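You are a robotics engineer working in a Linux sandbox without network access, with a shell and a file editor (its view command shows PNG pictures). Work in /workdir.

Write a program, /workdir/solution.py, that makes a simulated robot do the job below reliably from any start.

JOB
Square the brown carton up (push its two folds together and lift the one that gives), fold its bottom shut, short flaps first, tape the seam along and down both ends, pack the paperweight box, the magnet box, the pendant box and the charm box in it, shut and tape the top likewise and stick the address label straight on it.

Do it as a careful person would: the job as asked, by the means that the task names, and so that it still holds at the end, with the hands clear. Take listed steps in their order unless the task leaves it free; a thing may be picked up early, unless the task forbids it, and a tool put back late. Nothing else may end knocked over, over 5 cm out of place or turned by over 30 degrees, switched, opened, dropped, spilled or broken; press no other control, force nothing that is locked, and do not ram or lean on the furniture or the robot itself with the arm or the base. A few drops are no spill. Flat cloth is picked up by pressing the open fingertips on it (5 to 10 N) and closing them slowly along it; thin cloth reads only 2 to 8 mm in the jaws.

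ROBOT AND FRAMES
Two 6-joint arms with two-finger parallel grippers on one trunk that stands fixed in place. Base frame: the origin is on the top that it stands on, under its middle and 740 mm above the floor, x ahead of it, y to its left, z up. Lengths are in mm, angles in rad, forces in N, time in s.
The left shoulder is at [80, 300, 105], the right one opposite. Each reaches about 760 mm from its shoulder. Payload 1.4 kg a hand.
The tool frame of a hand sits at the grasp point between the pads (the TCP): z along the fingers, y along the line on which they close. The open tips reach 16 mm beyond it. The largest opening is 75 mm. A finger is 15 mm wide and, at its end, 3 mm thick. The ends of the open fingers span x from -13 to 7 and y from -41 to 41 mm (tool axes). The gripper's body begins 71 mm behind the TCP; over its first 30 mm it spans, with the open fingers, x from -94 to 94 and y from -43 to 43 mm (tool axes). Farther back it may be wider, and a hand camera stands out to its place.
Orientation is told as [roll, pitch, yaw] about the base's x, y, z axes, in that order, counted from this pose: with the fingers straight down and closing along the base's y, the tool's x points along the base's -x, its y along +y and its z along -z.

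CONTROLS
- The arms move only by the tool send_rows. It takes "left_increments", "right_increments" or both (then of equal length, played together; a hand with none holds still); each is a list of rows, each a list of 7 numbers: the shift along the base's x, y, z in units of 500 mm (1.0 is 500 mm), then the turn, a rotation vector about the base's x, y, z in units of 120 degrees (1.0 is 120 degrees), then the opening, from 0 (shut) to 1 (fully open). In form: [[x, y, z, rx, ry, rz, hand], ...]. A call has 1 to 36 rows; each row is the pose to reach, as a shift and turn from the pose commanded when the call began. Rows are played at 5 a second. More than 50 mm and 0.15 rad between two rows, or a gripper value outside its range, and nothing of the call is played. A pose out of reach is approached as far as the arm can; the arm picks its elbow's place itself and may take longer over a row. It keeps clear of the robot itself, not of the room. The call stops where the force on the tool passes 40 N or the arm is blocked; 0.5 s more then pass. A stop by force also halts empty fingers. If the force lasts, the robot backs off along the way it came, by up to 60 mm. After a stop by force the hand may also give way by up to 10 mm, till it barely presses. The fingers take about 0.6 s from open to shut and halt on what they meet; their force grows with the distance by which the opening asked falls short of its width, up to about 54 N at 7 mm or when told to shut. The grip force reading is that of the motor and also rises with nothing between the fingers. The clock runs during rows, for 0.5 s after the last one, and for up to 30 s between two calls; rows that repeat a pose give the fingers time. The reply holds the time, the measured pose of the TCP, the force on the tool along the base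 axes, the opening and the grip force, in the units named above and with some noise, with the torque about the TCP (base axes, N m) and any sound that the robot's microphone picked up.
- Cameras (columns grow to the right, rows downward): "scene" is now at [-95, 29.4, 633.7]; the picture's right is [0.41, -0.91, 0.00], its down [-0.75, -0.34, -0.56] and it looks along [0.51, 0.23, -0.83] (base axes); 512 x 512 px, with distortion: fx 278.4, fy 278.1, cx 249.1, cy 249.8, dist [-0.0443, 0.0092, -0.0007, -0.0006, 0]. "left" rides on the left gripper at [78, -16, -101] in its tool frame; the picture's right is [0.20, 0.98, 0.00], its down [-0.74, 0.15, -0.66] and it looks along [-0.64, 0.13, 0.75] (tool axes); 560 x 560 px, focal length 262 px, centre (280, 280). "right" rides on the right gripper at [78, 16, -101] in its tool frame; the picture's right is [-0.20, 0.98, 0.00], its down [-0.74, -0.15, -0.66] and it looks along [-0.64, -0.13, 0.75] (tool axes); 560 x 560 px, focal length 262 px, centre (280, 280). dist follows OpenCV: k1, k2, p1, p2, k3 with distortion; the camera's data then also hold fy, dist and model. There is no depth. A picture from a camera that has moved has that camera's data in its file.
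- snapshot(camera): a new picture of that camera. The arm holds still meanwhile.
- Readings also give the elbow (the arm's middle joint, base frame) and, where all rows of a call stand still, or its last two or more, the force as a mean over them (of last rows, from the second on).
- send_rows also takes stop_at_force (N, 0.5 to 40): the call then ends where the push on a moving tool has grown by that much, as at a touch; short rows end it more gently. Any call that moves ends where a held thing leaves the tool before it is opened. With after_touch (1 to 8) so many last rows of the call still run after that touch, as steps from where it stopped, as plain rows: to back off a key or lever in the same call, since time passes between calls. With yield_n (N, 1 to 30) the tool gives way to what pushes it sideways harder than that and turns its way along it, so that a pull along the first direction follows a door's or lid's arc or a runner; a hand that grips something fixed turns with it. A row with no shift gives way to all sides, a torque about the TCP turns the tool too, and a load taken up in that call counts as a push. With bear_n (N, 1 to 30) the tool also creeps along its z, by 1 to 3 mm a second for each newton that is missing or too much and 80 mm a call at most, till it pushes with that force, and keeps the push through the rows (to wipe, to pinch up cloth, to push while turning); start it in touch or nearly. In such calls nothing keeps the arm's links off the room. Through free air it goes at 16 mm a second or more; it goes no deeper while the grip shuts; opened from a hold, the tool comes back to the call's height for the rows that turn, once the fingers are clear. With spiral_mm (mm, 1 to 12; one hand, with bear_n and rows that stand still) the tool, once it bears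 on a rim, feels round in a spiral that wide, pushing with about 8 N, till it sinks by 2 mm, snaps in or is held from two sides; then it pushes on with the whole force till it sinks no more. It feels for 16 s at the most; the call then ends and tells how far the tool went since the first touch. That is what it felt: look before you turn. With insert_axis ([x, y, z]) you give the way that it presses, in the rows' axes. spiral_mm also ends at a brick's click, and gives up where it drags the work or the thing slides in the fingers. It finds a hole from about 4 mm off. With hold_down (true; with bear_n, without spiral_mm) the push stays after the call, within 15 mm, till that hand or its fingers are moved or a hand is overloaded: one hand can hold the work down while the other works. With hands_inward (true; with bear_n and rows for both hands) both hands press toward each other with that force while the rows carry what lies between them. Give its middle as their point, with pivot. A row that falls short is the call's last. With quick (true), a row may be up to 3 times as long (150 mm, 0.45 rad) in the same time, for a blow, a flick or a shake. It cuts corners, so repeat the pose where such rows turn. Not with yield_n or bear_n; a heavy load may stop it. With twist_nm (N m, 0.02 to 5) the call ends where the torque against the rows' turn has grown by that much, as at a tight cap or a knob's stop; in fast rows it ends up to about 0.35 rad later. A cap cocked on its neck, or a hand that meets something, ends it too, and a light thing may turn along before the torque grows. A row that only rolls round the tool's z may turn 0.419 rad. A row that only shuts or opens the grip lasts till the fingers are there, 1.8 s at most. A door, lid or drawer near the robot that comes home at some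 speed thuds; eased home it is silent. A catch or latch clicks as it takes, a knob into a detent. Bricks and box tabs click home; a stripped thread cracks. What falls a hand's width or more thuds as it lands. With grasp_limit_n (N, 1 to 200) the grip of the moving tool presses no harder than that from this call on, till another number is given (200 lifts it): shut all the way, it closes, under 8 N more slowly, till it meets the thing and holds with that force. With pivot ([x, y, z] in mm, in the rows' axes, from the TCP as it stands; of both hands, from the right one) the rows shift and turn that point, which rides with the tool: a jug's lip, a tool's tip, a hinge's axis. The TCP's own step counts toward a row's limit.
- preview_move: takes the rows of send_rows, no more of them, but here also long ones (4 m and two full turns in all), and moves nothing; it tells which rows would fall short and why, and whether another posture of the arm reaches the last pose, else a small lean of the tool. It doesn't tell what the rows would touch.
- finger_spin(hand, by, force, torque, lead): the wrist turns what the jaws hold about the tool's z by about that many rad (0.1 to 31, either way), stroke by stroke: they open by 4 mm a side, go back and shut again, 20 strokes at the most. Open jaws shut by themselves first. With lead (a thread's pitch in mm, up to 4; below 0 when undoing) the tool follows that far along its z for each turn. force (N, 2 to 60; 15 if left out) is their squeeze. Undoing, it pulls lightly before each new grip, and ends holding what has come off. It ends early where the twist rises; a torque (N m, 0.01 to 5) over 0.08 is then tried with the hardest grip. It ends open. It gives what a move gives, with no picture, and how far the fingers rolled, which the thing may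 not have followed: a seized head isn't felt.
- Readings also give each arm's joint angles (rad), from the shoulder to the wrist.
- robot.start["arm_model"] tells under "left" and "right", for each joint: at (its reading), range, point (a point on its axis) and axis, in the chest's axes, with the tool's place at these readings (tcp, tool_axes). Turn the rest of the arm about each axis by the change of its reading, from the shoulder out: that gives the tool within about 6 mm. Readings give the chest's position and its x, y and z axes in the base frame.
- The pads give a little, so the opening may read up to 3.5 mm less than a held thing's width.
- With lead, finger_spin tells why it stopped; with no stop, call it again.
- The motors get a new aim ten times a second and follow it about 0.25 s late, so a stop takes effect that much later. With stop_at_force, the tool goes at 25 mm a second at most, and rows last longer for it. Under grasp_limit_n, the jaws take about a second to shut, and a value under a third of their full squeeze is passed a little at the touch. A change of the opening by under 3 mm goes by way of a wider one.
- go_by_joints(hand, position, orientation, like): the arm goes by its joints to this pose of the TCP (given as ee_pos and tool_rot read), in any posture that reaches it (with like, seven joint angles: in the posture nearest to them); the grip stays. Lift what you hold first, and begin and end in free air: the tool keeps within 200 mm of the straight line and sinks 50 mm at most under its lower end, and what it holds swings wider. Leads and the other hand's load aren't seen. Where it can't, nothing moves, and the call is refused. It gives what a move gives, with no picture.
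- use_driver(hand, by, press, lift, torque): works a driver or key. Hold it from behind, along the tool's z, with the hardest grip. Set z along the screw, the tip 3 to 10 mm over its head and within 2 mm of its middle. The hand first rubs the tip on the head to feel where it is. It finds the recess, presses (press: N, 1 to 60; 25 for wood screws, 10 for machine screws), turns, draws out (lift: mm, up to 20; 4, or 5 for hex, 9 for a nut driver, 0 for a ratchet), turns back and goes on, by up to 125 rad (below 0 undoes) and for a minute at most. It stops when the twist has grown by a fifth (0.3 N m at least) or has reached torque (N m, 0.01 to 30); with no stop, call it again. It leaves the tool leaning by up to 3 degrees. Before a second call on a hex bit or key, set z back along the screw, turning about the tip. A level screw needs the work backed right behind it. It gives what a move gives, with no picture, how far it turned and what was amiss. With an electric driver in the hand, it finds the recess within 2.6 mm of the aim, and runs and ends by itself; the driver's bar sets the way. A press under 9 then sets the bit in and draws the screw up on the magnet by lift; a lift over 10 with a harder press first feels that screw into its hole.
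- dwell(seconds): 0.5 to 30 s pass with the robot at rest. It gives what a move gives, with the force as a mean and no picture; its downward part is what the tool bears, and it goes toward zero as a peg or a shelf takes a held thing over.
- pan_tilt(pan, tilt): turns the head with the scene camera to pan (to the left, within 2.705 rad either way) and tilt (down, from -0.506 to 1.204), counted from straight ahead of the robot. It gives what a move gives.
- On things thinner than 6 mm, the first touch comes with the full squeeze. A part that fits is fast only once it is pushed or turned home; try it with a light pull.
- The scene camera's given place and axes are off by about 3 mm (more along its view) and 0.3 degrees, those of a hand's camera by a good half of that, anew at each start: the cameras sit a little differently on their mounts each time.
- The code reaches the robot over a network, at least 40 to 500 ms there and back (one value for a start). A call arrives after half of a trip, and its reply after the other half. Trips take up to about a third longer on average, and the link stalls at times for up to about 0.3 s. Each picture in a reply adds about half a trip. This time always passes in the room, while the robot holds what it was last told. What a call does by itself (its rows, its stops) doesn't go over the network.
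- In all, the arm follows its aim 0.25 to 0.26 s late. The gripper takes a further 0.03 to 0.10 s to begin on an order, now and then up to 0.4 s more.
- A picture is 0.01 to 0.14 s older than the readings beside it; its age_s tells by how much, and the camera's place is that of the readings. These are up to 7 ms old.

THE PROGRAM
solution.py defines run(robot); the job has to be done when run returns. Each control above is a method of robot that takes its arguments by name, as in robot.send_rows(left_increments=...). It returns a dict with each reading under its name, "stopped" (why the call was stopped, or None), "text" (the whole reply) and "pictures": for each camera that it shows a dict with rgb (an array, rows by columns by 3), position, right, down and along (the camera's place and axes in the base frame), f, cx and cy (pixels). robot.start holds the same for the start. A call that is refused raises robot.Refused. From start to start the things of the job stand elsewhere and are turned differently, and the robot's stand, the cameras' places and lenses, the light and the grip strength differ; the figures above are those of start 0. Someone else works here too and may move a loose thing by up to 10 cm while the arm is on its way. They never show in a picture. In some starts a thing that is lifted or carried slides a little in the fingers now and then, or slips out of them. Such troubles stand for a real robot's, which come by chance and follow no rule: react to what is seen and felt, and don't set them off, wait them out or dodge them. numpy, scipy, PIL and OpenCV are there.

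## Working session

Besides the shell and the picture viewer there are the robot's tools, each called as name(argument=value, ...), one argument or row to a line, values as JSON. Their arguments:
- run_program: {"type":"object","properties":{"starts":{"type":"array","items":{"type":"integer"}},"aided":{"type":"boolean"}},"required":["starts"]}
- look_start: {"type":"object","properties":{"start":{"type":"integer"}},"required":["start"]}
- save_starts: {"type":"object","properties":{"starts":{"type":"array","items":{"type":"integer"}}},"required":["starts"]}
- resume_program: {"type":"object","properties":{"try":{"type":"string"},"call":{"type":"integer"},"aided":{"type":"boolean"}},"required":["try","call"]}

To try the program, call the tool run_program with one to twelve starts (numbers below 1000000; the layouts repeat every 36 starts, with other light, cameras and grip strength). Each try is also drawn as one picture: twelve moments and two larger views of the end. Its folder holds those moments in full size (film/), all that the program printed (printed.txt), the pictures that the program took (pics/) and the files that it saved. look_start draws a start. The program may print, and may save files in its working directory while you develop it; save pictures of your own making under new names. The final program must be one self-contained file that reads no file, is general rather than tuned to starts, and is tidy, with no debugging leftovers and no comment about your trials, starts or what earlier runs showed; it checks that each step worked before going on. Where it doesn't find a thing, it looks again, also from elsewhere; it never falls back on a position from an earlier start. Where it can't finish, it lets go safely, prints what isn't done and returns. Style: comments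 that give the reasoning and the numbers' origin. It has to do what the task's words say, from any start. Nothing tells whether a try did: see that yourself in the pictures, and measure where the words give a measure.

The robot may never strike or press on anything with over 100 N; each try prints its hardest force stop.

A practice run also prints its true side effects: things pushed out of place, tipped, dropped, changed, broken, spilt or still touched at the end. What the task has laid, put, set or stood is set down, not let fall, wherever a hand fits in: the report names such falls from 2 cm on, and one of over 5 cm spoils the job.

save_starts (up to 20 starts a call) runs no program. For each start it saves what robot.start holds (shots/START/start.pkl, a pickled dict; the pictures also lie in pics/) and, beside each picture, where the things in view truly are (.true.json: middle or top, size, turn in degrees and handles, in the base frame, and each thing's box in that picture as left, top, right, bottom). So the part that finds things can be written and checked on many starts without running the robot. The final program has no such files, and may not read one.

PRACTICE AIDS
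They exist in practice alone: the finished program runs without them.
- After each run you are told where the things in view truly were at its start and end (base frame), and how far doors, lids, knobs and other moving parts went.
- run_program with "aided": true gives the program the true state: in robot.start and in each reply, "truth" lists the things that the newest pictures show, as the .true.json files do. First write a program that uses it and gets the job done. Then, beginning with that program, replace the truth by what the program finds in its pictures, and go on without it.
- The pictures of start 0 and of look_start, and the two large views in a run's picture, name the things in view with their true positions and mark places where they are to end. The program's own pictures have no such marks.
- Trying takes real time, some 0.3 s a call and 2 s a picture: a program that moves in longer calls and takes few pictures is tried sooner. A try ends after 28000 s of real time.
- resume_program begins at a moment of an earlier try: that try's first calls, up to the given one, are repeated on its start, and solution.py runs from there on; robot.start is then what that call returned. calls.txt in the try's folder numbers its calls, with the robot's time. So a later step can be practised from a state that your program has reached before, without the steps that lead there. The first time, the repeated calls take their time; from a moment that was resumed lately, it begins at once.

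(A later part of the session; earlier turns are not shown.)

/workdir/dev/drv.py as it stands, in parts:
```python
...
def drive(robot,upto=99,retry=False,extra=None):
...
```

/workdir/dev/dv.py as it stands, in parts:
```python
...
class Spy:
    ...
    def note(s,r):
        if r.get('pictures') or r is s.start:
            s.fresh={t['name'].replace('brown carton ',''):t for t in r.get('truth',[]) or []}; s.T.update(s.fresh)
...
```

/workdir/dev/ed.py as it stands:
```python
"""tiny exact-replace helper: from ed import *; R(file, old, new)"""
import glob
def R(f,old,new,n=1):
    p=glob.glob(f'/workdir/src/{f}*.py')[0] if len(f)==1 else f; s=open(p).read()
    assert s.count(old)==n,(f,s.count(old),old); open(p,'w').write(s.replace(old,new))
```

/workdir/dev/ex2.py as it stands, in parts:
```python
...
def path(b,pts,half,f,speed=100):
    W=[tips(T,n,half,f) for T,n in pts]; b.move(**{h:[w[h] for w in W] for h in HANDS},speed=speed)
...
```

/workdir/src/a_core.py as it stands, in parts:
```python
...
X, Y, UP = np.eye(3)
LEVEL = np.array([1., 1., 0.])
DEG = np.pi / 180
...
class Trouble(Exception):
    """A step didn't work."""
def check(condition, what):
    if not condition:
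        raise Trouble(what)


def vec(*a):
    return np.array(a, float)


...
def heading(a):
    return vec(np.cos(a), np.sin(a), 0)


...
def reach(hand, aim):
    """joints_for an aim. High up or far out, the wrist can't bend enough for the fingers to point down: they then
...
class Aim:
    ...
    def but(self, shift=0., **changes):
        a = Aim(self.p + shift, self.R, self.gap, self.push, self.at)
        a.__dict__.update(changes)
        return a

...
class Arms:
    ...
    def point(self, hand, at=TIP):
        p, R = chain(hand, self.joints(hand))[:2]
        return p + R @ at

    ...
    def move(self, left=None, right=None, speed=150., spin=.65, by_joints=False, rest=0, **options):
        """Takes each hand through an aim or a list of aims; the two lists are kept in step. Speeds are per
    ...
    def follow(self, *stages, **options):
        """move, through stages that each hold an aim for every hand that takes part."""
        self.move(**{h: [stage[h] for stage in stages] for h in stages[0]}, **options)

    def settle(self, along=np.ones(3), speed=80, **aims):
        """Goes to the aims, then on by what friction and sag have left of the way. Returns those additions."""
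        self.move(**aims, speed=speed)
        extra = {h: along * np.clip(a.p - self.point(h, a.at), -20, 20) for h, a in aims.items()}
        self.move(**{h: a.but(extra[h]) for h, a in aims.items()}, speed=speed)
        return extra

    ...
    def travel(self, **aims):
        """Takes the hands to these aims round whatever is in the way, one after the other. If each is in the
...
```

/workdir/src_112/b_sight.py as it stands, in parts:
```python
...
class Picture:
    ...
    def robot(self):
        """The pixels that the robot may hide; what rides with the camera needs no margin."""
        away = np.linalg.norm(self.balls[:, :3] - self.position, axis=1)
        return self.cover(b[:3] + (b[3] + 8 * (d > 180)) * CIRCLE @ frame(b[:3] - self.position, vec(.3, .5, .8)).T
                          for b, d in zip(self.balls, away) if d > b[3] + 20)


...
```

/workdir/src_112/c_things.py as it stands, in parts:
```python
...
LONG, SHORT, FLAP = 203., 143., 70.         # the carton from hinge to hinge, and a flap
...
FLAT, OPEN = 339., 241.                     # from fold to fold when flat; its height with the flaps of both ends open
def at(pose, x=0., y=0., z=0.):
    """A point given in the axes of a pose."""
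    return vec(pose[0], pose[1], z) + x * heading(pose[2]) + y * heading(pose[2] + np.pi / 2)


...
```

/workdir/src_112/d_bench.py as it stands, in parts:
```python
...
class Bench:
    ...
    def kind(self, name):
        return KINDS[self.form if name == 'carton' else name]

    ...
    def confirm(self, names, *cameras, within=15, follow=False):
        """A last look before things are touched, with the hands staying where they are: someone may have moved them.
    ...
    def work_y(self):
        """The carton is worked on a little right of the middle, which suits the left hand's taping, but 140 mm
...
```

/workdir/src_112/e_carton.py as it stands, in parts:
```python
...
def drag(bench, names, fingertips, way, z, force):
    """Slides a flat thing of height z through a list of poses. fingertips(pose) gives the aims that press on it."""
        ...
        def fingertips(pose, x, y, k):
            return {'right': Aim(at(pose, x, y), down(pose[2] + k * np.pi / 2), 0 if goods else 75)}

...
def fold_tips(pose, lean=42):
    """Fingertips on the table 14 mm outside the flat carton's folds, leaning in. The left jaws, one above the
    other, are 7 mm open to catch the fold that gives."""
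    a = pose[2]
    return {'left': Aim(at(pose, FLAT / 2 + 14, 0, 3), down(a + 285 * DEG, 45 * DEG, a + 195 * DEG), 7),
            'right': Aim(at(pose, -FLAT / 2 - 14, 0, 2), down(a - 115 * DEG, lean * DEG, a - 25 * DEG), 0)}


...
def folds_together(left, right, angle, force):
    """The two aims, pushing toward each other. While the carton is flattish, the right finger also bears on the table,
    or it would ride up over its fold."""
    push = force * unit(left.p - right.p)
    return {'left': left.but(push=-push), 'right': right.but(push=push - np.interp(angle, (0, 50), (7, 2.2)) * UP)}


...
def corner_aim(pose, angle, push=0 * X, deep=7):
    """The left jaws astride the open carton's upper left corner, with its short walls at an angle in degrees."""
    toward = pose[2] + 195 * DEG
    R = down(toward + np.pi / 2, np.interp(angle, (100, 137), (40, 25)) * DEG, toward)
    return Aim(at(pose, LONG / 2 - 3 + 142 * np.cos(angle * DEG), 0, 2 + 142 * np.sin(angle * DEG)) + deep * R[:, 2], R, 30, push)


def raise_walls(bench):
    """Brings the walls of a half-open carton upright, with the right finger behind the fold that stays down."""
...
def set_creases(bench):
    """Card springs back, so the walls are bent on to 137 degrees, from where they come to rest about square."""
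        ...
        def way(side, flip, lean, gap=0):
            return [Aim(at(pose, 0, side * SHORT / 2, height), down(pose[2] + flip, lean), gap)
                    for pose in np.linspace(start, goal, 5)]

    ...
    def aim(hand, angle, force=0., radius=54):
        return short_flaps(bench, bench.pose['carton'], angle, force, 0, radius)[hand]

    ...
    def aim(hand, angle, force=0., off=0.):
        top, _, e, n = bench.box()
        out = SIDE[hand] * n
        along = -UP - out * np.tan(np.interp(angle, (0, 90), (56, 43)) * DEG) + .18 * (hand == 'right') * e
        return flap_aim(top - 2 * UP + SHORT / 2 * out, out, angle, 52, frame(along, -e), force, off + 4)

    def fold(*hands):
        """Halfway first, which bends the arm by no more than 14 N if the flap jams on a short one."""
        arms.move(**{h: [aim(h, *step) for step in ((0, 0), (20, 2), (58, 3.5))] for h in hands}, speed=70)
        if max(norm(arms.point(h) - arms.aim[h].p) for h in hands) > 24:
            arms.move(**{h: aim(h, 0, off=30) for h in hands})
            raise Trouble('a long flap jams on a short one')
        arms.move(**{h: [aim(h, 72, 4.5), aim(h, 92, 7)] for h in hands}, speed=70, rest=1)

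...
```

```bash
cd /workdir; cat src/f_tools.py
```

```text
# ---------------------------------------------------------------- picking up and putting down

def pick_up(bench, hand, name, grip, widths, squeeze):
    """Grips a thing from above at the aim grip(pose) and lifts it. It is looked at from close by at the last
    moment, since it may have been moved."""
    arms = bench.arms
    for _ in range(4):
        before = bench.pose[name].copy()
        aim = grip(before)
        arms.travel(**{hand: aim.but(100 * UP + 35 * aim.R[:, 0])})      # the camera looks to the tool's -x
        if norm((bench.see(name, hand) - before)[:3] * vec(1, 1, 100)) < 25:
            break
    aim = grip(bench.pose[name])
    arms.travel(**{hand: aim.but(75 * UP)})
    extra = arms.settle(LEVEL, **{hand: aim.but(50 * UP)})[hand]
    bench.confirm([name], hand, within=12)
    arms.move(**{hand: aim.but(extra)}, speed=70)
    miss = aim.p - arms.point(hand)
    check(abs(miss[2]) < 12, f'a finger has landed on the {name}')
    arms.move(**{hand: aim.but(extra + miss)}, rest=1)
    arms.grip(hand, 0, grasp_limit_n=squeeze)
    check(widths[0] < arms.gap(hand) < widths[1], f'the {name} is not in the jaws')
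    bench.carrying = hand, name, bench.pose[name], aim.but(gap=0)
    bench.forget(name)


def gun_grip(pose):
    """The handle is gripped at its front end, next to the gun's centre of weight, with the tool's x to the roller."""
    return Aim(at(pose, *GUN_GRIP[:2], 12), down(pose[2] + np.pi), 60)


def gun_in_tool(points, slip=np.zeros(4)):
    """Points of the gun in the tool frame; slip is its shift in the jaws and its turn about their closing line."""
    return (points - GUN_GRIP) * vec(1, -1, -1) @ turn(slip[3] * Y).T + slip[:3]


GUN_BALLS = np.array([(77 + 26 * np.cos(t), -26 + 26 * np.sin(t), 0, 33) for t in np.arange(8) * np.pi / 4]
                     + [(x, y, z, 16) for x, y in ((181, 32), (168, 5)) for z in (-12, 12)]
                     + [(145, 10, 0, 30), (-30, 0, 0, 16), (-65, 0, 0, 16), (-100, 0, 0, 16)])


def take_gun(bench):
    arms = bench.arms
    pick_up(bench, 'left', 'gun', gun_grip, (13, 27), NO_LIMIT)
    bench.home.setdefault('gun', bench.carrying[2])
    arms.load['left'], arms.held['left'] = (4.5, vec(45, 0, 0)), GUN_BALLS
    arms.move(left=bench.carrying[3].but(110 * UP))


def gun_slip(bench):
    """How the gun sits in the jaws, from its red parts as the left hand's camera and the head's see them."""
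    p, R = chain('left', bench.arms.joints('left'))[:2]
    slip, overlap = fit(bench.look_at_load('left', 'left', 'scene'), 'red', lambda slip: [p + gun_in_tool(part, slip) @ R.T for part in GUN_RED],
                        np.zeros(4), (1, .3, 1, .012), cells=(4, 2))
    check(overlap > .5, 'the gun is not in the hand')
    return slip


def put_gun(bench, pose):
    arms, aim = bench.arms, gun_grip(pose).but(gap=0)
    slip = gun_slip(bench)
    aim = aim.but(R=aim.R @ turn(-slip[3] * Y), at=TIP + slip[:3])
    arms.travel(left=aim.but(100 * UP))
    extra = arms.settle(LEVEL, left=aim.but(20 * UP))['left']
    arms.move(left=aim.but(extra - 2 * UP), speed=50)
    bench.release()
    arms.move(left=aim.but(extra), rest=1)
    arms.grip('left', 60)
    bench.note('gun', pose)
    arms.move(left=aim.but(100 * UP, gap=60))
    bench.see('gun', 'left')


def how_gun_lies(bench, pictures):
    """The fallen gun's pose and edge. Its handle looks the same however it lies, so the search starts from that."""
    front, right, left = bench.arms.table
    others = [part for name, pose in bench.pose.items() for part in bench.kind(name).bulk(pose) if name != 'label']
    fits = []
    for spot in search(pictures, 30, [('red', [slab((0, 0), 0, 130, 22, 0, 0)], [])], (0, front, right, left)):
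        for edge, a in itertools.product((0, 1, -1), (spot[2], spot[2] + np.pi)):
            guess = np.r_[(spot + 88 * heading(a))[:2], a]
            fits.append((*fit(pictures, 'gun', lambda pose: fallen_gun(pose, edge), guess, (1, 1, .008), others), edge))
    pose, overlap, edge = max(fits, key=lambda option: option[1])
    print('gun lies', [(p[:2].round(), round(p[2] / DEG), round(o, 2), e) for p, o, e in sorted(fits, key=lambda o: -o[1])[:5]])  #DEV
    check(overlap > .7, 'the fallen gun is not to be seen')
    return pose, edge


def tip_gun_over(bench, pose, edge):
    """Tips the standing gun onto its plate. The fingertip rises as it pushes the roll's face, like that face as it
    tips; a level push would only slide the gun."""
    arms, roll, toward = bench.arms, fallen_gun(pose, edge)[1].mean(0), pose[2] + edge * np.pi / 2
    arms.blocks['gun'] = plain_block(pose, pose[2], 310, 60, 115)

    def way(yaw, lean):
        return [Aim(roll + x * heading(toward) + z * UP, down(toward + yaw * DEG, lean * DEG, toward), 0)
                for x, z in ((-62, 90), (-62, -14), (10, 42), (45, 42), (45, 90))]

    hand, stance = min(itertools.product(HANDS, ((180, 0), (90, 25), (-90, 25), (0, 45))), key=lambda option: option[1][1] + arms.crowding(
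        *({option[0]: aim} for aim in way(*option[1])), touching=('gun',)))
    arms.travel(**{hand: way(*stance)[0]})
    arms.move(**{hand: way(*stance)[1:]}, speed=60)
    bench.lose_gun(at(pose, 0, 60 * edge))


def recover_gun(bench):
    """Looks at the fallen gun from all round, and lays it flat if it has come to stand on an edge."""
    for attempt in range(3):
        pictures = bench.eyes.tour('left', [bench.gun_fell] * 2, (4, 1 + bench.tries))
        pose, edge = how_gun_lies(bench, pictures + bench.eyes.look_round())
        if not edge:
            break
        check(attempt < 2, 'the fallen gun does not lie down')
        tip_gun_over(bench, pose, edge)
    bench.note('gun', pose)
    bench.gun_fell = None
    bench.arms.travel(**PARK)


def make_room(bench):
    """The carton needs the middle of the table. The board is slid toward the right edge, and a gun that lies there
    is laid aside to the left; both go back at the end."""
    arms, (front, right, left) = bench.arms, bench.arms.table
    if arms.blocks['board'].floor()[:, 1].max() > -300:
        slide_board(bench, vec(min(320, front - 70), max(right + 70, -450)))     # its middle stays 70 mm from the edges
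    if arms.blocks['gun'].floor()[:, 1].min() < 200:
        def cost(pose):
            body = gun_shape(pose, [GUN_ROLL, slab((125, -35), 0, 58, 56, 2, 56)])       # the handle may overhang
            edge = (vec(front, left) - np.vstack(body)[:, :2].max(0)).min()
            room = bench.room(Block(gun_bulk(pose), pose[2]), 'gun')
            return 10 * max(18 - min(edge, room), 0) ** 2 + max(480 - pose[1], 0)

        places = sorted((vec(x, y, a * DEG) for x in range(200, 341, 20) for y in range(260, 521, 10) for a in (170, 180, 190, 200)), key=cost)
        place = min(places[:20], key=lambda pose: cost(pose) + arms.crowding({'left': gun_grip(pose)}, touching=('gun',)))
        take_gun(bench)
        put_gun(bench, place)


# ---------------------------------------------------------------- taping

def hold_shut(bench):
    """The right fingers land on the two half-open long flaps, and close in on the seam as they press them flat.
    They stand over the far half of the seam, turned to keep the arm off the gun's way."""
    arms = bench.arms
    top, a, e, n = bench.box()

    def aim(height, gap, yaw, force):
        return Aim(top + 60 * e + height * UP, down(a + yaw * DEG, 36 * DEG), gap, -force * UP, vec(7, 0, 16))

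    arms.travel(right=aim(70, 75, 30, 0))
    extra = arms.settle(LEVEL, right=aim(58, 75, 30, 0))['right']
    arms.move(right=[aim(*step).but(extra) for step in ((35, 75, 30, 3), (15, 60, 40, 8), (0, 52, 50, 16))], speed=60, rest=1)
    check(-20 < arms.point('right', arms.aim['right'].at)[2] - top[2] < 11, 'the flaps are not held down')
    bench.expect_flaps(90, 90, 90)
    check(min(bench.see('carton')[3:5]) > 70 * DEG, 'a long flap stands open')
    return arms.aim['right']


def let_go_of_top(bench):
    aim, n = bench.arms.aim['right'].but(push=0 * X), bench.box()[3]
    bench.arms.move(right=[aim.but(30 * UP), aim.but(70 * UP - 130 * n)])


def roll_tape(bench):
    """Rolls the tape up the near wall, along the seam and down the far wall, and cuts it there. The roller's place
    is told along the seam and above the top; the gun's pitch is the angle of its handle over the seam's far end."""
    arms = bench.arms
    hold = hold_shut(bench)
    top, a, e, n = bench.box()
    roller, wall = gun_in_tool(GUN_ROLLER), (LONG + CARD) / 2 + ROLLER_RADIUS

    def gun(x, z, pitch, push=0 * X):
        return Aim(top + x * e + z * UP, frame(-n, -np.cos(pitch * DEG) * e - np.sin(pitch * DEG) * UP), 0, push, roller)

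    def where():
        d = arms.point('left', roller) - top
        return d @ e, d[2]

    # The tape's loose end takes hold from 5 N on, and the roll is heard as it unwinds.
    arms.travel(left=gun(-wall - 35, 40, 95))
    roller = gun_in_tool(GUN_ROLLER, gun_slip(bench))
    arms.settle(left=gun(-wall - 24, -58, 100))
    for force in (6.5, 8.5):
        arms.heard()
        arms.move(left=gun(-wall, -58, 100, force * e), right=hold.but(push=hold.push - .4 * force * e), speed=50, rest=2)
        near = where()[0]
        check(abs(near + wall) < 20, 'the roller has missed the near wall')
        arms.move(left=gun(near, -6, 100, force * e), speed=40)
        if 'rip' in arms.heard():
            break
        arms.move(left=[gun(near - 24, -10, 100), gun(near - 24, -58, 100)], right=hold, speed=80)
    else:
        raise Trouble('the tape does not take hold')

    # The roller climbs on against the wall till it comes over the edge; pushed down before, it would shove the carton.
    # It lands 15 mm from the edge, since the tape bridges only short hops.
    for z in range(0, 49, 8):
        arms.move(left=gun(near, z, 100, 4.5 * e + 2 * UP), speed=50)
        if where()[0] > near + 22:
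            break
    x, z = where()
    check(x > near + 15, 'the roller has not come over the edge')
    arms.move(left=gun(near + 26, min(z, 15), 100, -7 * UP), right=hold, speed=50)
    level = where()[1]
    check(level > -2, 'the roller is not on the top')
    arms.move(left=gun(near + 60, level, 92, e - 8 * UP), speed=40)

    # The tape now holds the flaps, and the right hand moves behind the roller.
    let_go_of_top(bench)
    arms.move(left=[gun(-30, level, 70, e - 8 * UP), gun(48, level, 55, e - 8 * UP)], speed=60)
    hold = Aim(top - 55 * e - 25 * n, down(a + 75 * DEG, 30 * DEG), 30, -12 * UP)
    arms.move(right=[hold.but(50 * UP - 100 * n, push=0 * X), hold.but(30 * UP, push=0 * X)], by_joints=True)
    arms.move(right=hold, speed=60)
    arms.move(left=gun(98, level, 50, -8 * UP), speed=50)
    check('rip' in arms.heard(), 'no tape has come off along the seam')

    # Round the far edge in the air, then pressed to the wall from just under the edge on.
    arms.move(left=[gun(98, level + 10, 50), gun(wall + 14, level + 8, 45), gun(wall + 14, -12, 35), gun(wall + 14, -32, 33)], speed=60)
    z = where()[1]
    check(z < -12, 'the roller has not come round the far edge')
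    arms.move(left=gun(wall - 2, z, 30, -7 * e), right=hold.but(push=-15 * UP + 3 * e), speed=50, rest=2)
    far = where()[0]
    arms.move(left=[gun(far, -82, 28, -7 * e), gun(far, -67, 44, -7 * e)], speed=40)

    # From a pitch of 51 degrees on the blade is on the tape. The roller comes up a little, or the roll would bear
    # on the carton's edge instead.
    for z, pitch, force in ((-62, 52, 7), (-58, 56, 8), (-53, 60, 9), (-48, 65, 10), (-56, 50, 10)):
        arms.heard()
        arms.move(left=gun(far, z, pitch, -force * e), speed=40, rest=1)
        if 'snap' in arms.sounds:
            break
    arms.move(left=gun(far, z, 45), right=hold)
    arms.heard()
    arms.move(left=[gun(far + 25, z, 45), gun(far + 25, 50, 60)])
    let_go_of_top(bench)
    check('rip' not in arms.heard(), 'the tape is not cut')


def tape_shows(picture, line, across):
    """Whether there is tape all along a line of points. It is 48 mm wide, and redder than the card beside it by
    0.1 or, where it gleams, lighter."""
    log = picture.sample(picture.log, line[:, None] + vec(-44, -38, -10, 10, 38, 44)[:, None] * across)
    over = np.median(log[:, 2:4], 1) - np.median(log[:, [0, 1, 4, 5]], 1)
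    return np.maximum(over[:, 0] - over[:, 1], over[:, 0] / 2).min() > .04


def seam_is_taped(bench):
    top, _, e, n = bench.box()
    return tape_shows(bench.look('scene', top), top + np.arange(-84, 85, 21)[:, None] * e, n)


def inspect_tape(bench):
    """The head sees the seam and the near wall; the hand that gets farthest round looks at the far wall."""
    arms = bench.arms
    check(min(bench.see('carton')[3:5]) > 70 * DEG, 'the tape does not hold the flaps')
    top, _, e, n = bench.box()
    near, far = (top + s * (LONG + CARD) / 2 * e - vec(22, 30, 38)[:, None] * UP for s in (-1, 1))
    check(seam_is_taped(bench), 'the seam is not taped')
    check(tape_shows(bench.look('scene', top), near, n), 'the tape does not go down the near end')
    hand, aim = max(((h, aim) for h in HANDS for _, aim in bench.eyes.viewpoints(h, far[1], 40, arms.chance)),
                    key=lambda view: unit(view[1].p - far[1]) @ e)
    arms.travel(**{hand: aim})
    picture = bench.eyes.look(hand)
    arms.travel(**PARK)
    check(tape_shows(picture, far, n), 'the tape does not go down the far end')


def tape(bench):
    take_gun(bench)
    roll_tape(bench)
    put_gun(bench, bench.carrying[2])
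    inspect_tape(bench)


# ---------------------------------------------------------------- packing

GOOD_GRIP = 14      # mm of a good between the fingers: the hand's camera rests on a flap with the tips 42 mm up


# Two goods go along each long wall, as far toward the far end as the gripper's body allows. That leaves the near
# end free for overbending its short flap. A slot is the side, and where along the seam the hand comes in and ends.
SLOTS = [(side, *xs) for side in (1, -1) for xs in ((30, 50), (-30, -12))]


def slot_aim(pose, side, x, y, z, gap=0):
    """The right hand in the carton, its jaws along the seam and its camera out over the long flap on one side."""
    return Aim(at(pose, x, side * y, z), down(pose[2] - side * np.pi / 2), gap)


def packing_pose(bench):
    """The heading at which the right wrist can turn to both sides of the carton, and both hands fold its short flaps."""
    return min((vec(bench.work_x(x, 'upright'), bench.work_y(), a * DEG) for x in (280, 295) for a in range(50, 76, 5)), key=lambda pose: bench.arms.crowding(
        *({'right': slot_aim(pose, side, x, 40, z)} for side in (1, -1) for x, z in ((50, 40), (-30, 85), (0, 150))),
        short_flaps(bench, pose, 0), short_flaps(bench, pose, (130, 172)), touching=('carton',), alone=True))


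def free_slots(bench):
    return [slot for slot in SLOTS if slot not in bench.packed.values()]


def pack_one(bench, name):
    arms = bench.arms
    side, x0, x1 = slot = free_slots(bench)[0]

    def grips(pose):
        return [Aim(at(pose, z=pose[3] + 40 - GOOD_GRIP) - 8 * heading(a), down(a), 75) for a in pose[2] + np.arange(4) * np.pi / 2]

    def grip(pose):
        return min(grips(pose), key=lambda aim: 10 * abs(reach('right', aim)[0][5]) + arms.crowding(
            {'right': aim}, {'right': aim.but(100 * UP + 35 * aim.R[:, 0])}, touching=(name, 'board')))

    pose = bench.see('carton')
    pick_up(bench, 'right', name, grip, (34, 60), 22)       # on its side it is 40 mm wide; the full squeeze would crack it
    arms.held['right'] = np.array([(x - 8, y, 36 - GOOD_GRIP, 22) for x in (-13, 13) for y in (-13, 13)], float)
    arms.move(right=bench.carrying[3].but(90 * UP))
    arms.travel(right=slot_aim(pose, side, x0 / 2, 30, 225))
    arms.move(right=[slot_aim(pose, side, x0 / 2, 34, 160), slot_aim(pose, side, x0, 40, 110)], speed=100)
    arms.move(right=[slot_aim(pose, side, x0, 46, 85), slot_aim(pose, side, x1, 45, 54), slot_aim(pose, side, x1, 45, 38)], speed=60, rest=1)
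    highest = 76 if bench.tries else 62     # it may have to rest on a good that has slipped in; there is room for two
    check(arms.point('right')[2] < highest, f'the {name} does not go down into the carton')
    arms.grip('right', 62)
    bench.release()
    bench.packed[name] = slot
    arms.move(right=[slot_aim(pose, side, x1, 44, 90, 62), slot_aim(pose, side, x1 / 2, 38, 150, 50),
                     slot_aim(pose, side, 0, 30, 205, 50)], speed=100)


def pack(bench):
    carton = bench.pose['carton']
    inside = plain_block(carton, carton[2], LONG, SHORT, BODY)
    for name in GOODS:      # one that has slipped from the fingers may have landed in the carton
        if name in bench.pose and inside.gaps(vec([*bench.pose[name][:2], 0, 0]))[0] < -10:
            bench.packed[name] = min(free_slots(bench), key=lambda slot: norm(at(carton, slot[2], 45 * slot[0]) - at(bench.pose[name])))
            bench.forget(name)
    if not bench.packed:
        swing(bench, packing_pose(bench))
    bench.arms.travel(left=PARK['left'])
    for name in GOODS:
        if name not in bench.packed:
            pack_one(bench, name)
    bench.arms.travel(right=PARK['right'])
    bench.arms.grip('right', 50, grasp_limit_n=NO_LIMIT)
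    bench.see('carton')


# ---------------------------------------------------------------- the label

def label_grip(pose, side, z, pitch, gap, x=47, y=18):
    """The jaws, one above the other, reach 20 mm over a side of the label's free end, with their straight flank
    toward the rest of it. The fingers point down by pitch degrees."""
    along = np.cos(pitch * DEG) * heading(pose[2] + side * np.pi / 2) - np.sin(pitch * DEG) * UP
    return Aim(at(pose, x, -side * y, z), frame(along, -heading(pose[2])), gap)


def over_carton(bench, side, z, gap=0, x=45):
    """The left hand holding the label z mm over the middle of the carton's top, along the seam. The fingers are as
    level as the elbow's range allows."""
    top, a, _, _ = bench.box()
    pose = *top[:2], a + np.pi * (side > 0)
    pitch = next((p for p in (3, 9) if reach('left', label_grip(pose, side, top[2] + 22, p, 0, 85, 15))[1] > .03), 15)
    return label_grip(pose, side, top[2] + z, pitch, gap, x, 15)


def hanging_label(bench, side):
    """Where the head's camera sees the label that hangs from the left hand. From the pinched corner it droops by
    about 0.25 rad along its length, and by the pose's last number across."""
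    top, a, _, _ = bench.box()
    z = bench.arms.point('left')[2]

    def shape(pose):
        return [np.array([at(pose, x * np.cos(.25), y * np.cos(pose[3]), z + (x - 47) * np.sin(.25) - (side * y + 22) * np.sin(pose[3]))
                          for x in (-LABEL_LENGTH / 2, LABEL_LENGTH / 2) for y in (-LABEL_WIDTH / 2, LABEL_WIDTH / 2)])]

    pose, overlap = fit(bench.look_at_load('left', 'scene'), 'white', shape, vec(*top[:2], a + np.pi * (side > 0), .25), (1, 1, .02, .04))
    check(overlap > .6, 'the label is not in the hand')
    return pose


def take_label(bench):
    """Pinches the label from whichever side suits the arm, lifts it off the feeder and brings it over the carton."""
    arms = bench.arms

    def cost(side, pitch):
        grip = label_grip(bench.pose['label'], side, FEEDER_TOP + 2, pitch, 30)
        aims = (grip, grip.but(-15 * grip.R[:, 0]), grip.but(-15 * grip.R[:, 0] + 50 * UP).back(45), grip.but(100 * UP),
                over_carton(bench, side, 22))
        return pitch + arms.crowding(*({'left': aim} for aim in aims), touching=('label', 'carton'), alone=True)

    for _ in range(3):
        before = bench.pose['label'].copy()
        side, pitch = min(((s, p) for s in (1, -1) for p in (22, 30, 38, 14)), key=lambda option: cost(*option))
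        arms.travel(right=PARK['right'], left=label_grip(before, side, FEEDER_TOP + 2, pitch, 30, 62).back(45).but(50 * UP))
        pose = bench.see('label', 'left').copy()
        if norm((pose - before) * vec(1, 1, 100)) < 20:
            break
    grip = label_grip(pose, side, FEEDER_TOP + 2, pitch, 30)
    extra = arms.settle(left=grip.but(15 * heading(pose[2])).back(40))['left']
    arms.move(left=grip.but(15 * heading(pose[2]) + extra * UP), speed=60)
    arms.settle(left=grip.but(extra * UP), speed=50)
    arms.grip('left', 0)
    homeward = -heading(bearing('left', grip.p))
    arms.move(left=[arms.aim['left'].but(shift) for shift in (25 * UP, 90 * UP, 140 * UP + 40 * homeward)], speed=50)
    arms.held['left'] = np.array([(30, 0, 36, 40), (60, 0, 36, 50)], float)
    bench.carrying, bench.label_side = ('left', 'label', pose, grip.but(gap=0)), side
    arms.travel(left=over_carton(bench, side, 100))
    try:
        hanging_label(bench, side)
    except Trouble:
        bench.release()
        raise
    del bench.pose['label']         # its block stays, for the feeder


def label_press(bench, x, height=0):
    """The right fingers on the label, x mm from the middle away from the end by which it was held, or above that."""
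    top, a, e, _ = bench.box()
    return Aim(top + bench.label_side * x * e + height * UP, down(a + np.pi / 2, 25 * DEG), 30, -7 * UP * (height == 0), vec(7, 0, 16))


def lay_label(bench):
    """Lines the label up by sight and lowers it. The right hand presses its far end on before the left lets go."""
    arms, side = bench.arms, bench.label_side
    top, a, _, _ = bench.box()
    aim = over_carton(bench, side, 55)
    arms.travel(right=PARK['right'], left=aim.but(45 * UP))
    extra = arms.settle(left=aim)['left']
    bench.confirm(['carton'], within=12)
    pose = hanging_label(bench, side)
    straighten = turn(wrap(a - pose[2], np.pi) * UP)

    def straight(aim):
        return aim.but(p=top * LEVEL + straighten @ (aim.p + extra - at(pose)), R=straighten @ aim.R)

    arms.move(left=[straight(aim), straight(over_carton(bench, side, 26))], speed=40)
    arms.held['left'] = NO_BALLS
    arms.travel(right=label_press(bench, 35, 50))
    arms.move(right=label_press(bench, 35), speed=50, rest=3)
    arms.grip('left', 14)
    bench.release()
    arms.move(left=[straight(over_carton(bench, side, 22, 14, 85)), over_carton(bench, side, 100, 14, 85).back(20)], speed=40)
    arms.move(right=[label_press(bench, 35, 18), label_press(bench, 35, 50)])


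def stick_label(bench):
    arms = bench.arms
    bench.see('carton')
    if 'label' in bench.pose:
        take_label(bench)
    if bench.carrying:
        lay_label(bench)
    arms.travel(left=PARK['left'], right=label_press(bench, 12, 50))
    for x in (12, -14, -40):
        arms.move(right=[label_press(bench, x, 18), label_press(bench, x)], speed=70, rest=2)
        arms.move(right=label_press(bench, x, 18))
    arms.move(right=label_press(bench, -40, 70))
    arms.travel(**PARK)
    bench.see('carton')
    top, a, _, _ = bench.box()
    pose, overlap = fit([bench.look('scene', top)], 'white', lambda pose: label_shape(pose, BODY), vec(*top[:2], a), (1, 1, .02))
    check(overlap > .6 and abs(pose[2] - a) < 10 * DEG, 'the label is not straight on the carton')


# ---------------------------------------------------------------- tidying up

def shove_carton(bench):
    """Pushes the finished carton along the table, till the places of the board and the gun are free again."""
    arms = bench.arms
    homes = [Block(KINDS[name].bulk(pose), pose[2]) for name, pose in bench.home.items()
             if name != 'carton' and norm(pose[:2] - bench.pose[name][:2]) > 30]
    for attempt in range(3):
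        pose = bench.see('carton').copy()

        def room(y):
            block = plain_block((pose[0], y), pose[2], LONG + CARD, SHORT + CARD, BODY)
            return min([bench.room(block, 'carton') + 15] + [home.gaps(block.floor()).min() for home in homes])

        if room(pose[1]) > 15:
            return
        shift = min(np.arange(-350., 351, 10), key=lambda d: abs(d) + 20 * max(35 - room(pose[1] + d), 0))
        hand, s = HANDS[int(shift > 0)], np.sign(shift)
        push = Aim(at(pose, 0, -s * (SHORT + CARD) / 2, 55), down(pose[2] + s * np.pi / 2, 35 * DEG), 75)
        away = -s * heading(pose[2] + np.pi / 2)
        arms.travel(**{HANDS[hand == 'left']: PARK[HANDS[hand == 'left']], hand: push.but(25 * away + 70 * UP)})
        arms.move(**{hand: [push.but(20 * away), push]}, speed=80)
        arms.settle(LEVEL, **{hand: push.but(shift * Y)})
        arms.move(**{hand: [push.but(shift * Y + 20 * away), push.but(shift * Y + 40 * away + 90 * UP)]})
        bench.note('carton', pose + shift * np.eye(7)[1])


def tidy_up(bench):
    shove_carton(bench)
    if 'board' in bench.home:
        slide_board(bench, bench.home['board'])
    for _ in range(3):
        if norm((bench.see('gun') - bench.home['gun']) * vec(1, 1, 100)) > 25:
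            take_gun(bench)
            put_gun(bench, bench.home['gun'])
    bench.arms.travel(**PARK)
```

```bash
cd /workdir; cat > /tmp/e1.py <<'E'
import sys; sys.path.insert(0,'/workdir/dev')
from ed import *
R('d','''        With follow, a lesser shift is noted."""''','''        The hands hide much, so later attempts, which come after a look from all round, allow for more. With follow,
        a lesser shift is noted."""''')
R('d','''            check(moved < within and overlap > self.kind(name).least - .2, f'the {name} has moved')''',
'''            check(moved < within + 5 * self.tries and overlap > self.kind(name).least - .2 - .05 * self.tries, f'the {name} has moved')''')
R('e','''def drag(bench, names, fingertips, way, z, force):''','''def drag(bench, names, fingertips, way, z, force, *cameras):''')
R('e','''    bench.confirm(names, *fingertips(way[0]))''','''    bench.confirm(names, *cameras)''')
R('e','''[start, end], 8, 14)       # at 4 N''','''[start, end], 8, 14, 'right')      # at 4 N''')
R('e','''    drift = max(bench.work_y() - 40 - (right.p + LONG / 2 * u)[1], 0) * Y        # into the left hand's easy reach
''','')
R('e','''        shift = drift * np.clip((angle - 30) / 60, 0, 1)
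''','')
R('e','''folds_together(fold.but(shift), right.but(shift), angle, force)''','''folds_together(fold, right, angle, force)''')
R('e','''np.r_[(middle + drift)[:2], pose[2], np.pi / 2])''','''np.r_[middle[:2], pose[2], np.pi / 2])''')
R('e','''    stop = fold_tips(np.r_[at(pose, (FLAT - LONG) / 2)[:2], pose[2]])['right']
    arms.travel(left=corner_aim(pose, start, deep=-50), right=stop.but(50 * UP - 10 * u))
    extra = arms.settle(left=corner_aim(pose, start, deep=-25))['left']
    arms.move(left=corner_aim(pose, start).but(extra), right=[stop.but(-5 * u), stop.but(8 * u, push=u - 3 * UP)], speed=60)
    check(arms.point('right')[2] < 9, 'a finger has landed on something else')
    arms.follow(*(folds_together(corner_aim(pose, angle), stop.but(12 * u), angle, np.interp(angle, (30, 90), (14, 5)))
                  for angle in np.linspace(start, 90, 6)), speed=70)
''','''    stop = fold_tips(np.r_[at(pose, (FLAT - LONG) / 2 - 6)[:2], pose[2]])['right']
    arms.travel(left=corner_aim(pose, start, deep=-50), right=stop.but(50 * UP))
    extra = arms.settle(left=corner_aim(pose, start, deep=-25), right=stop.but(25 * UP))
    arms.move(left=corner_aim(pose, start).but(extra['left']), right=stop.but(extra['right'] * LEVEL, push=-3 * UP), speed=60)
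    stop = stop.but(p=arms.point('right'))      # it stays there, and the left hand slides the carton up to it
    check(stop.p[2] < 9, 'a finger has landed on something else')
    pose = np.r_[at(pose, (stop.p - at(pose)) @ u + LONG / 2 + 12)[:2], pose[2], np.pi / 2]
    bench.note('carton', pose)
    arms.follow(*(folds_together(corner_aim(pose, angle), stop, angle, np.interp(angle, (30, 90), (14, 5)))
                  for angle in np.linspace(start, 90, 6)), speed=70)


def bring_into_reach(bench):
    """Slides the carton, as it is held open between the hands, to where the left one can bend its walls on. The
    leaning right finger first leaves the table, or it would dig in."""
    arms, pose = bench.arms, bench.pose['carton']
    shift = (bench.work_y() - 30 - pose[1]) * Y
    if shift[1] > 10:
        left, right = arms.aim['left'], arms.aim['right']
        arms.move(left=[left, left.but(shift), left.but(shift)],
                  right=[right.but(8 * UP), right.but(8 * UP + shift), right.but(shift)], speed=90)
        bench.note('carton', pose + np.r_[shift, 0])
''')
R('e','''        raise_walls(bench)
    set_creases(bench)''','''        raise_walls(bench)
    bring_into_reach(bench)
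    set_creases(bench)''')
E
python /tmp/e1.py; cat > /tmp/r.py <<'E'
import sys; sys.path.insert(0,'/workdir/dev')
from dv import *
for x in (285,305,325):
  for y in (-240,-260,-280,-290):
    for a in (84,96):
        pose=vec(x,y,a*DEG); t=fold_tips(pose); u=heading(pose[2]); L=t['left'].but(-12*u)
        out=[]
        for ang in (50,70,90):
            f=L.but(140*((np.cos(ang*DEG)-1)*u+np.sin(ang*DEG)*UP)); out.append(round(reach('left',f)[1],2))
        mid=np.r_[at(pose,-(FLAT-LONG)/2)[:2],pose[2]]
        print(x,y,a,out,[round(reach('left',corner_aim(mid,k))[1],2) for k in (70,90)])
E
python /tmp/r.py
```

```text
285 -240 84 [np.float64(0.93), np.float64(0.86), np.float64(0.75)] [np.float64(0.87), np.float64(0.52)]
285 -240 96 [np.float64(0.68), np.float64(0.64), np.float64(0.6)] [np.float64(0.64), np.float64(0.61)]
285 -260 84 [np.float64(0.9), np.float64(0.84), np.float64(0.61)] [np.float64(0.74), np.float64(0.38)]
285 -260 96 [np.float64(0.65), np.float64(0.62), np.float64(0.59)] [np.float64(0.62), np.float64(0.56)]
285 -280 84 [np.float64(0.87), np.float64(0.82), np.float64(0.46)] [np.float64(0.6), np.float64(0.23)]
285 -280 96 [np.float64(0.63), np.float64(0.6), np.float64(0.57)] [np.float64(0.61), np.float64(0.41)]
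285 -290 84 [np.float64(0.86), np.float64(0.75), np.float64(0.39)] [np.float64(0.53), np.float64(0.16)]
285 -290 96 [np.float64(0.62), np.float64(0.59), np.float64(0.56)] [np.float64(0.6), np.float64(0.33)]
305 -240 84 [np.float64(0.96), np.float64(0.89), np.float64(0.64)] [np.float64(0.76), np.float64(0.42)]
305 -240 96 [np.float64(0.71), np.float64(0.67), np.float64(0.63)] [np.float64(0.68), np.float64(0.62)]
305 -260 84 [np.float64(0.93), np.float64(0.84), np.float64(0.51)] [np.float64(0.63), np.float64(0.28)]
305 -260 96 [np.float64(0.69), np.float64(0.65), np.float64(0.61)] [np.float64(0.65), np.float64(0.48)]
305 -280 84 [np.float64(0.9), np.float64(0.71), np.float64(0.36)] [np.float64(0.49), np.float64(0.13)]
305 -280 96 [np.float64(0.66), np.float64(0.63), np.float64(0.57)] [np.float64(0.64), np.float64(0.33)]
305 -290 84 [np.float64(0.89), np.float64(0.64), np.float64(0.29)] [np.float64(0.42), np.float64(0.06)]
305 -290 96 [np.float64(0.65), np.float64(0.62), np.float64(0.49)] [np.float64(0.63), np.float64(0.25)]
325 -240 84 [np.float64(0.99), np.float64(0.85), np.float64(0.53)] [np.float64(0.64), np.float64(0.31)]
325 -240 96 [np.float64(0.74), np.float64(0.7), np.float64(0.66)] [np.float64(0.71), np.float64(0.53)]
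325 -260 84 [np.float64(0.96), np.float64(0.72), np.float64(0.4)] [np.float64(0.51), np.float64(0.17)]
325 -260 96 [np.float64(0.72), np.float64(0.68), np.float64(0.62)] [np.float64(0.68), np.float64(0.38)]
325 -280 84 [np.float64(0.93), np.float64(0.59), np.float64(0.26)] [np.float64(0.38), np.float64(0.03)]
325 -280 96 [np.float64(0.69), np.float64(0.66), np.float64(0.47)] [np.float64(0.65), np.float64(0.23)]
325 -290 84 [np.float64(0.88), np.float64(0.53), np.float64(0.19)] [np.float64(0.31), np.float64(-0.04)]
325 -290 96 [np.float64(0.68), np.float64(0.65), np.float64(0.4)] [np.float64(0.58), np.float64(0.16)]
```

```bash
cd /workdir; cat > solution.py <<'E'
import sys; sys.path.insert(0,'/workdir/dev')
from drv import *
import dv
def run(robot):
    force=int(round(robot.start['left_ee_pos'][0]*10))%2; f=dv.bring_into_reach
    def g(b):
        if force and b.tries==0: raise Trouble('FORCED')
        f(b)
    dv.bring_into_reach=g
    drive(robot,5,retry=True)
E
```

```text
(no output)
```

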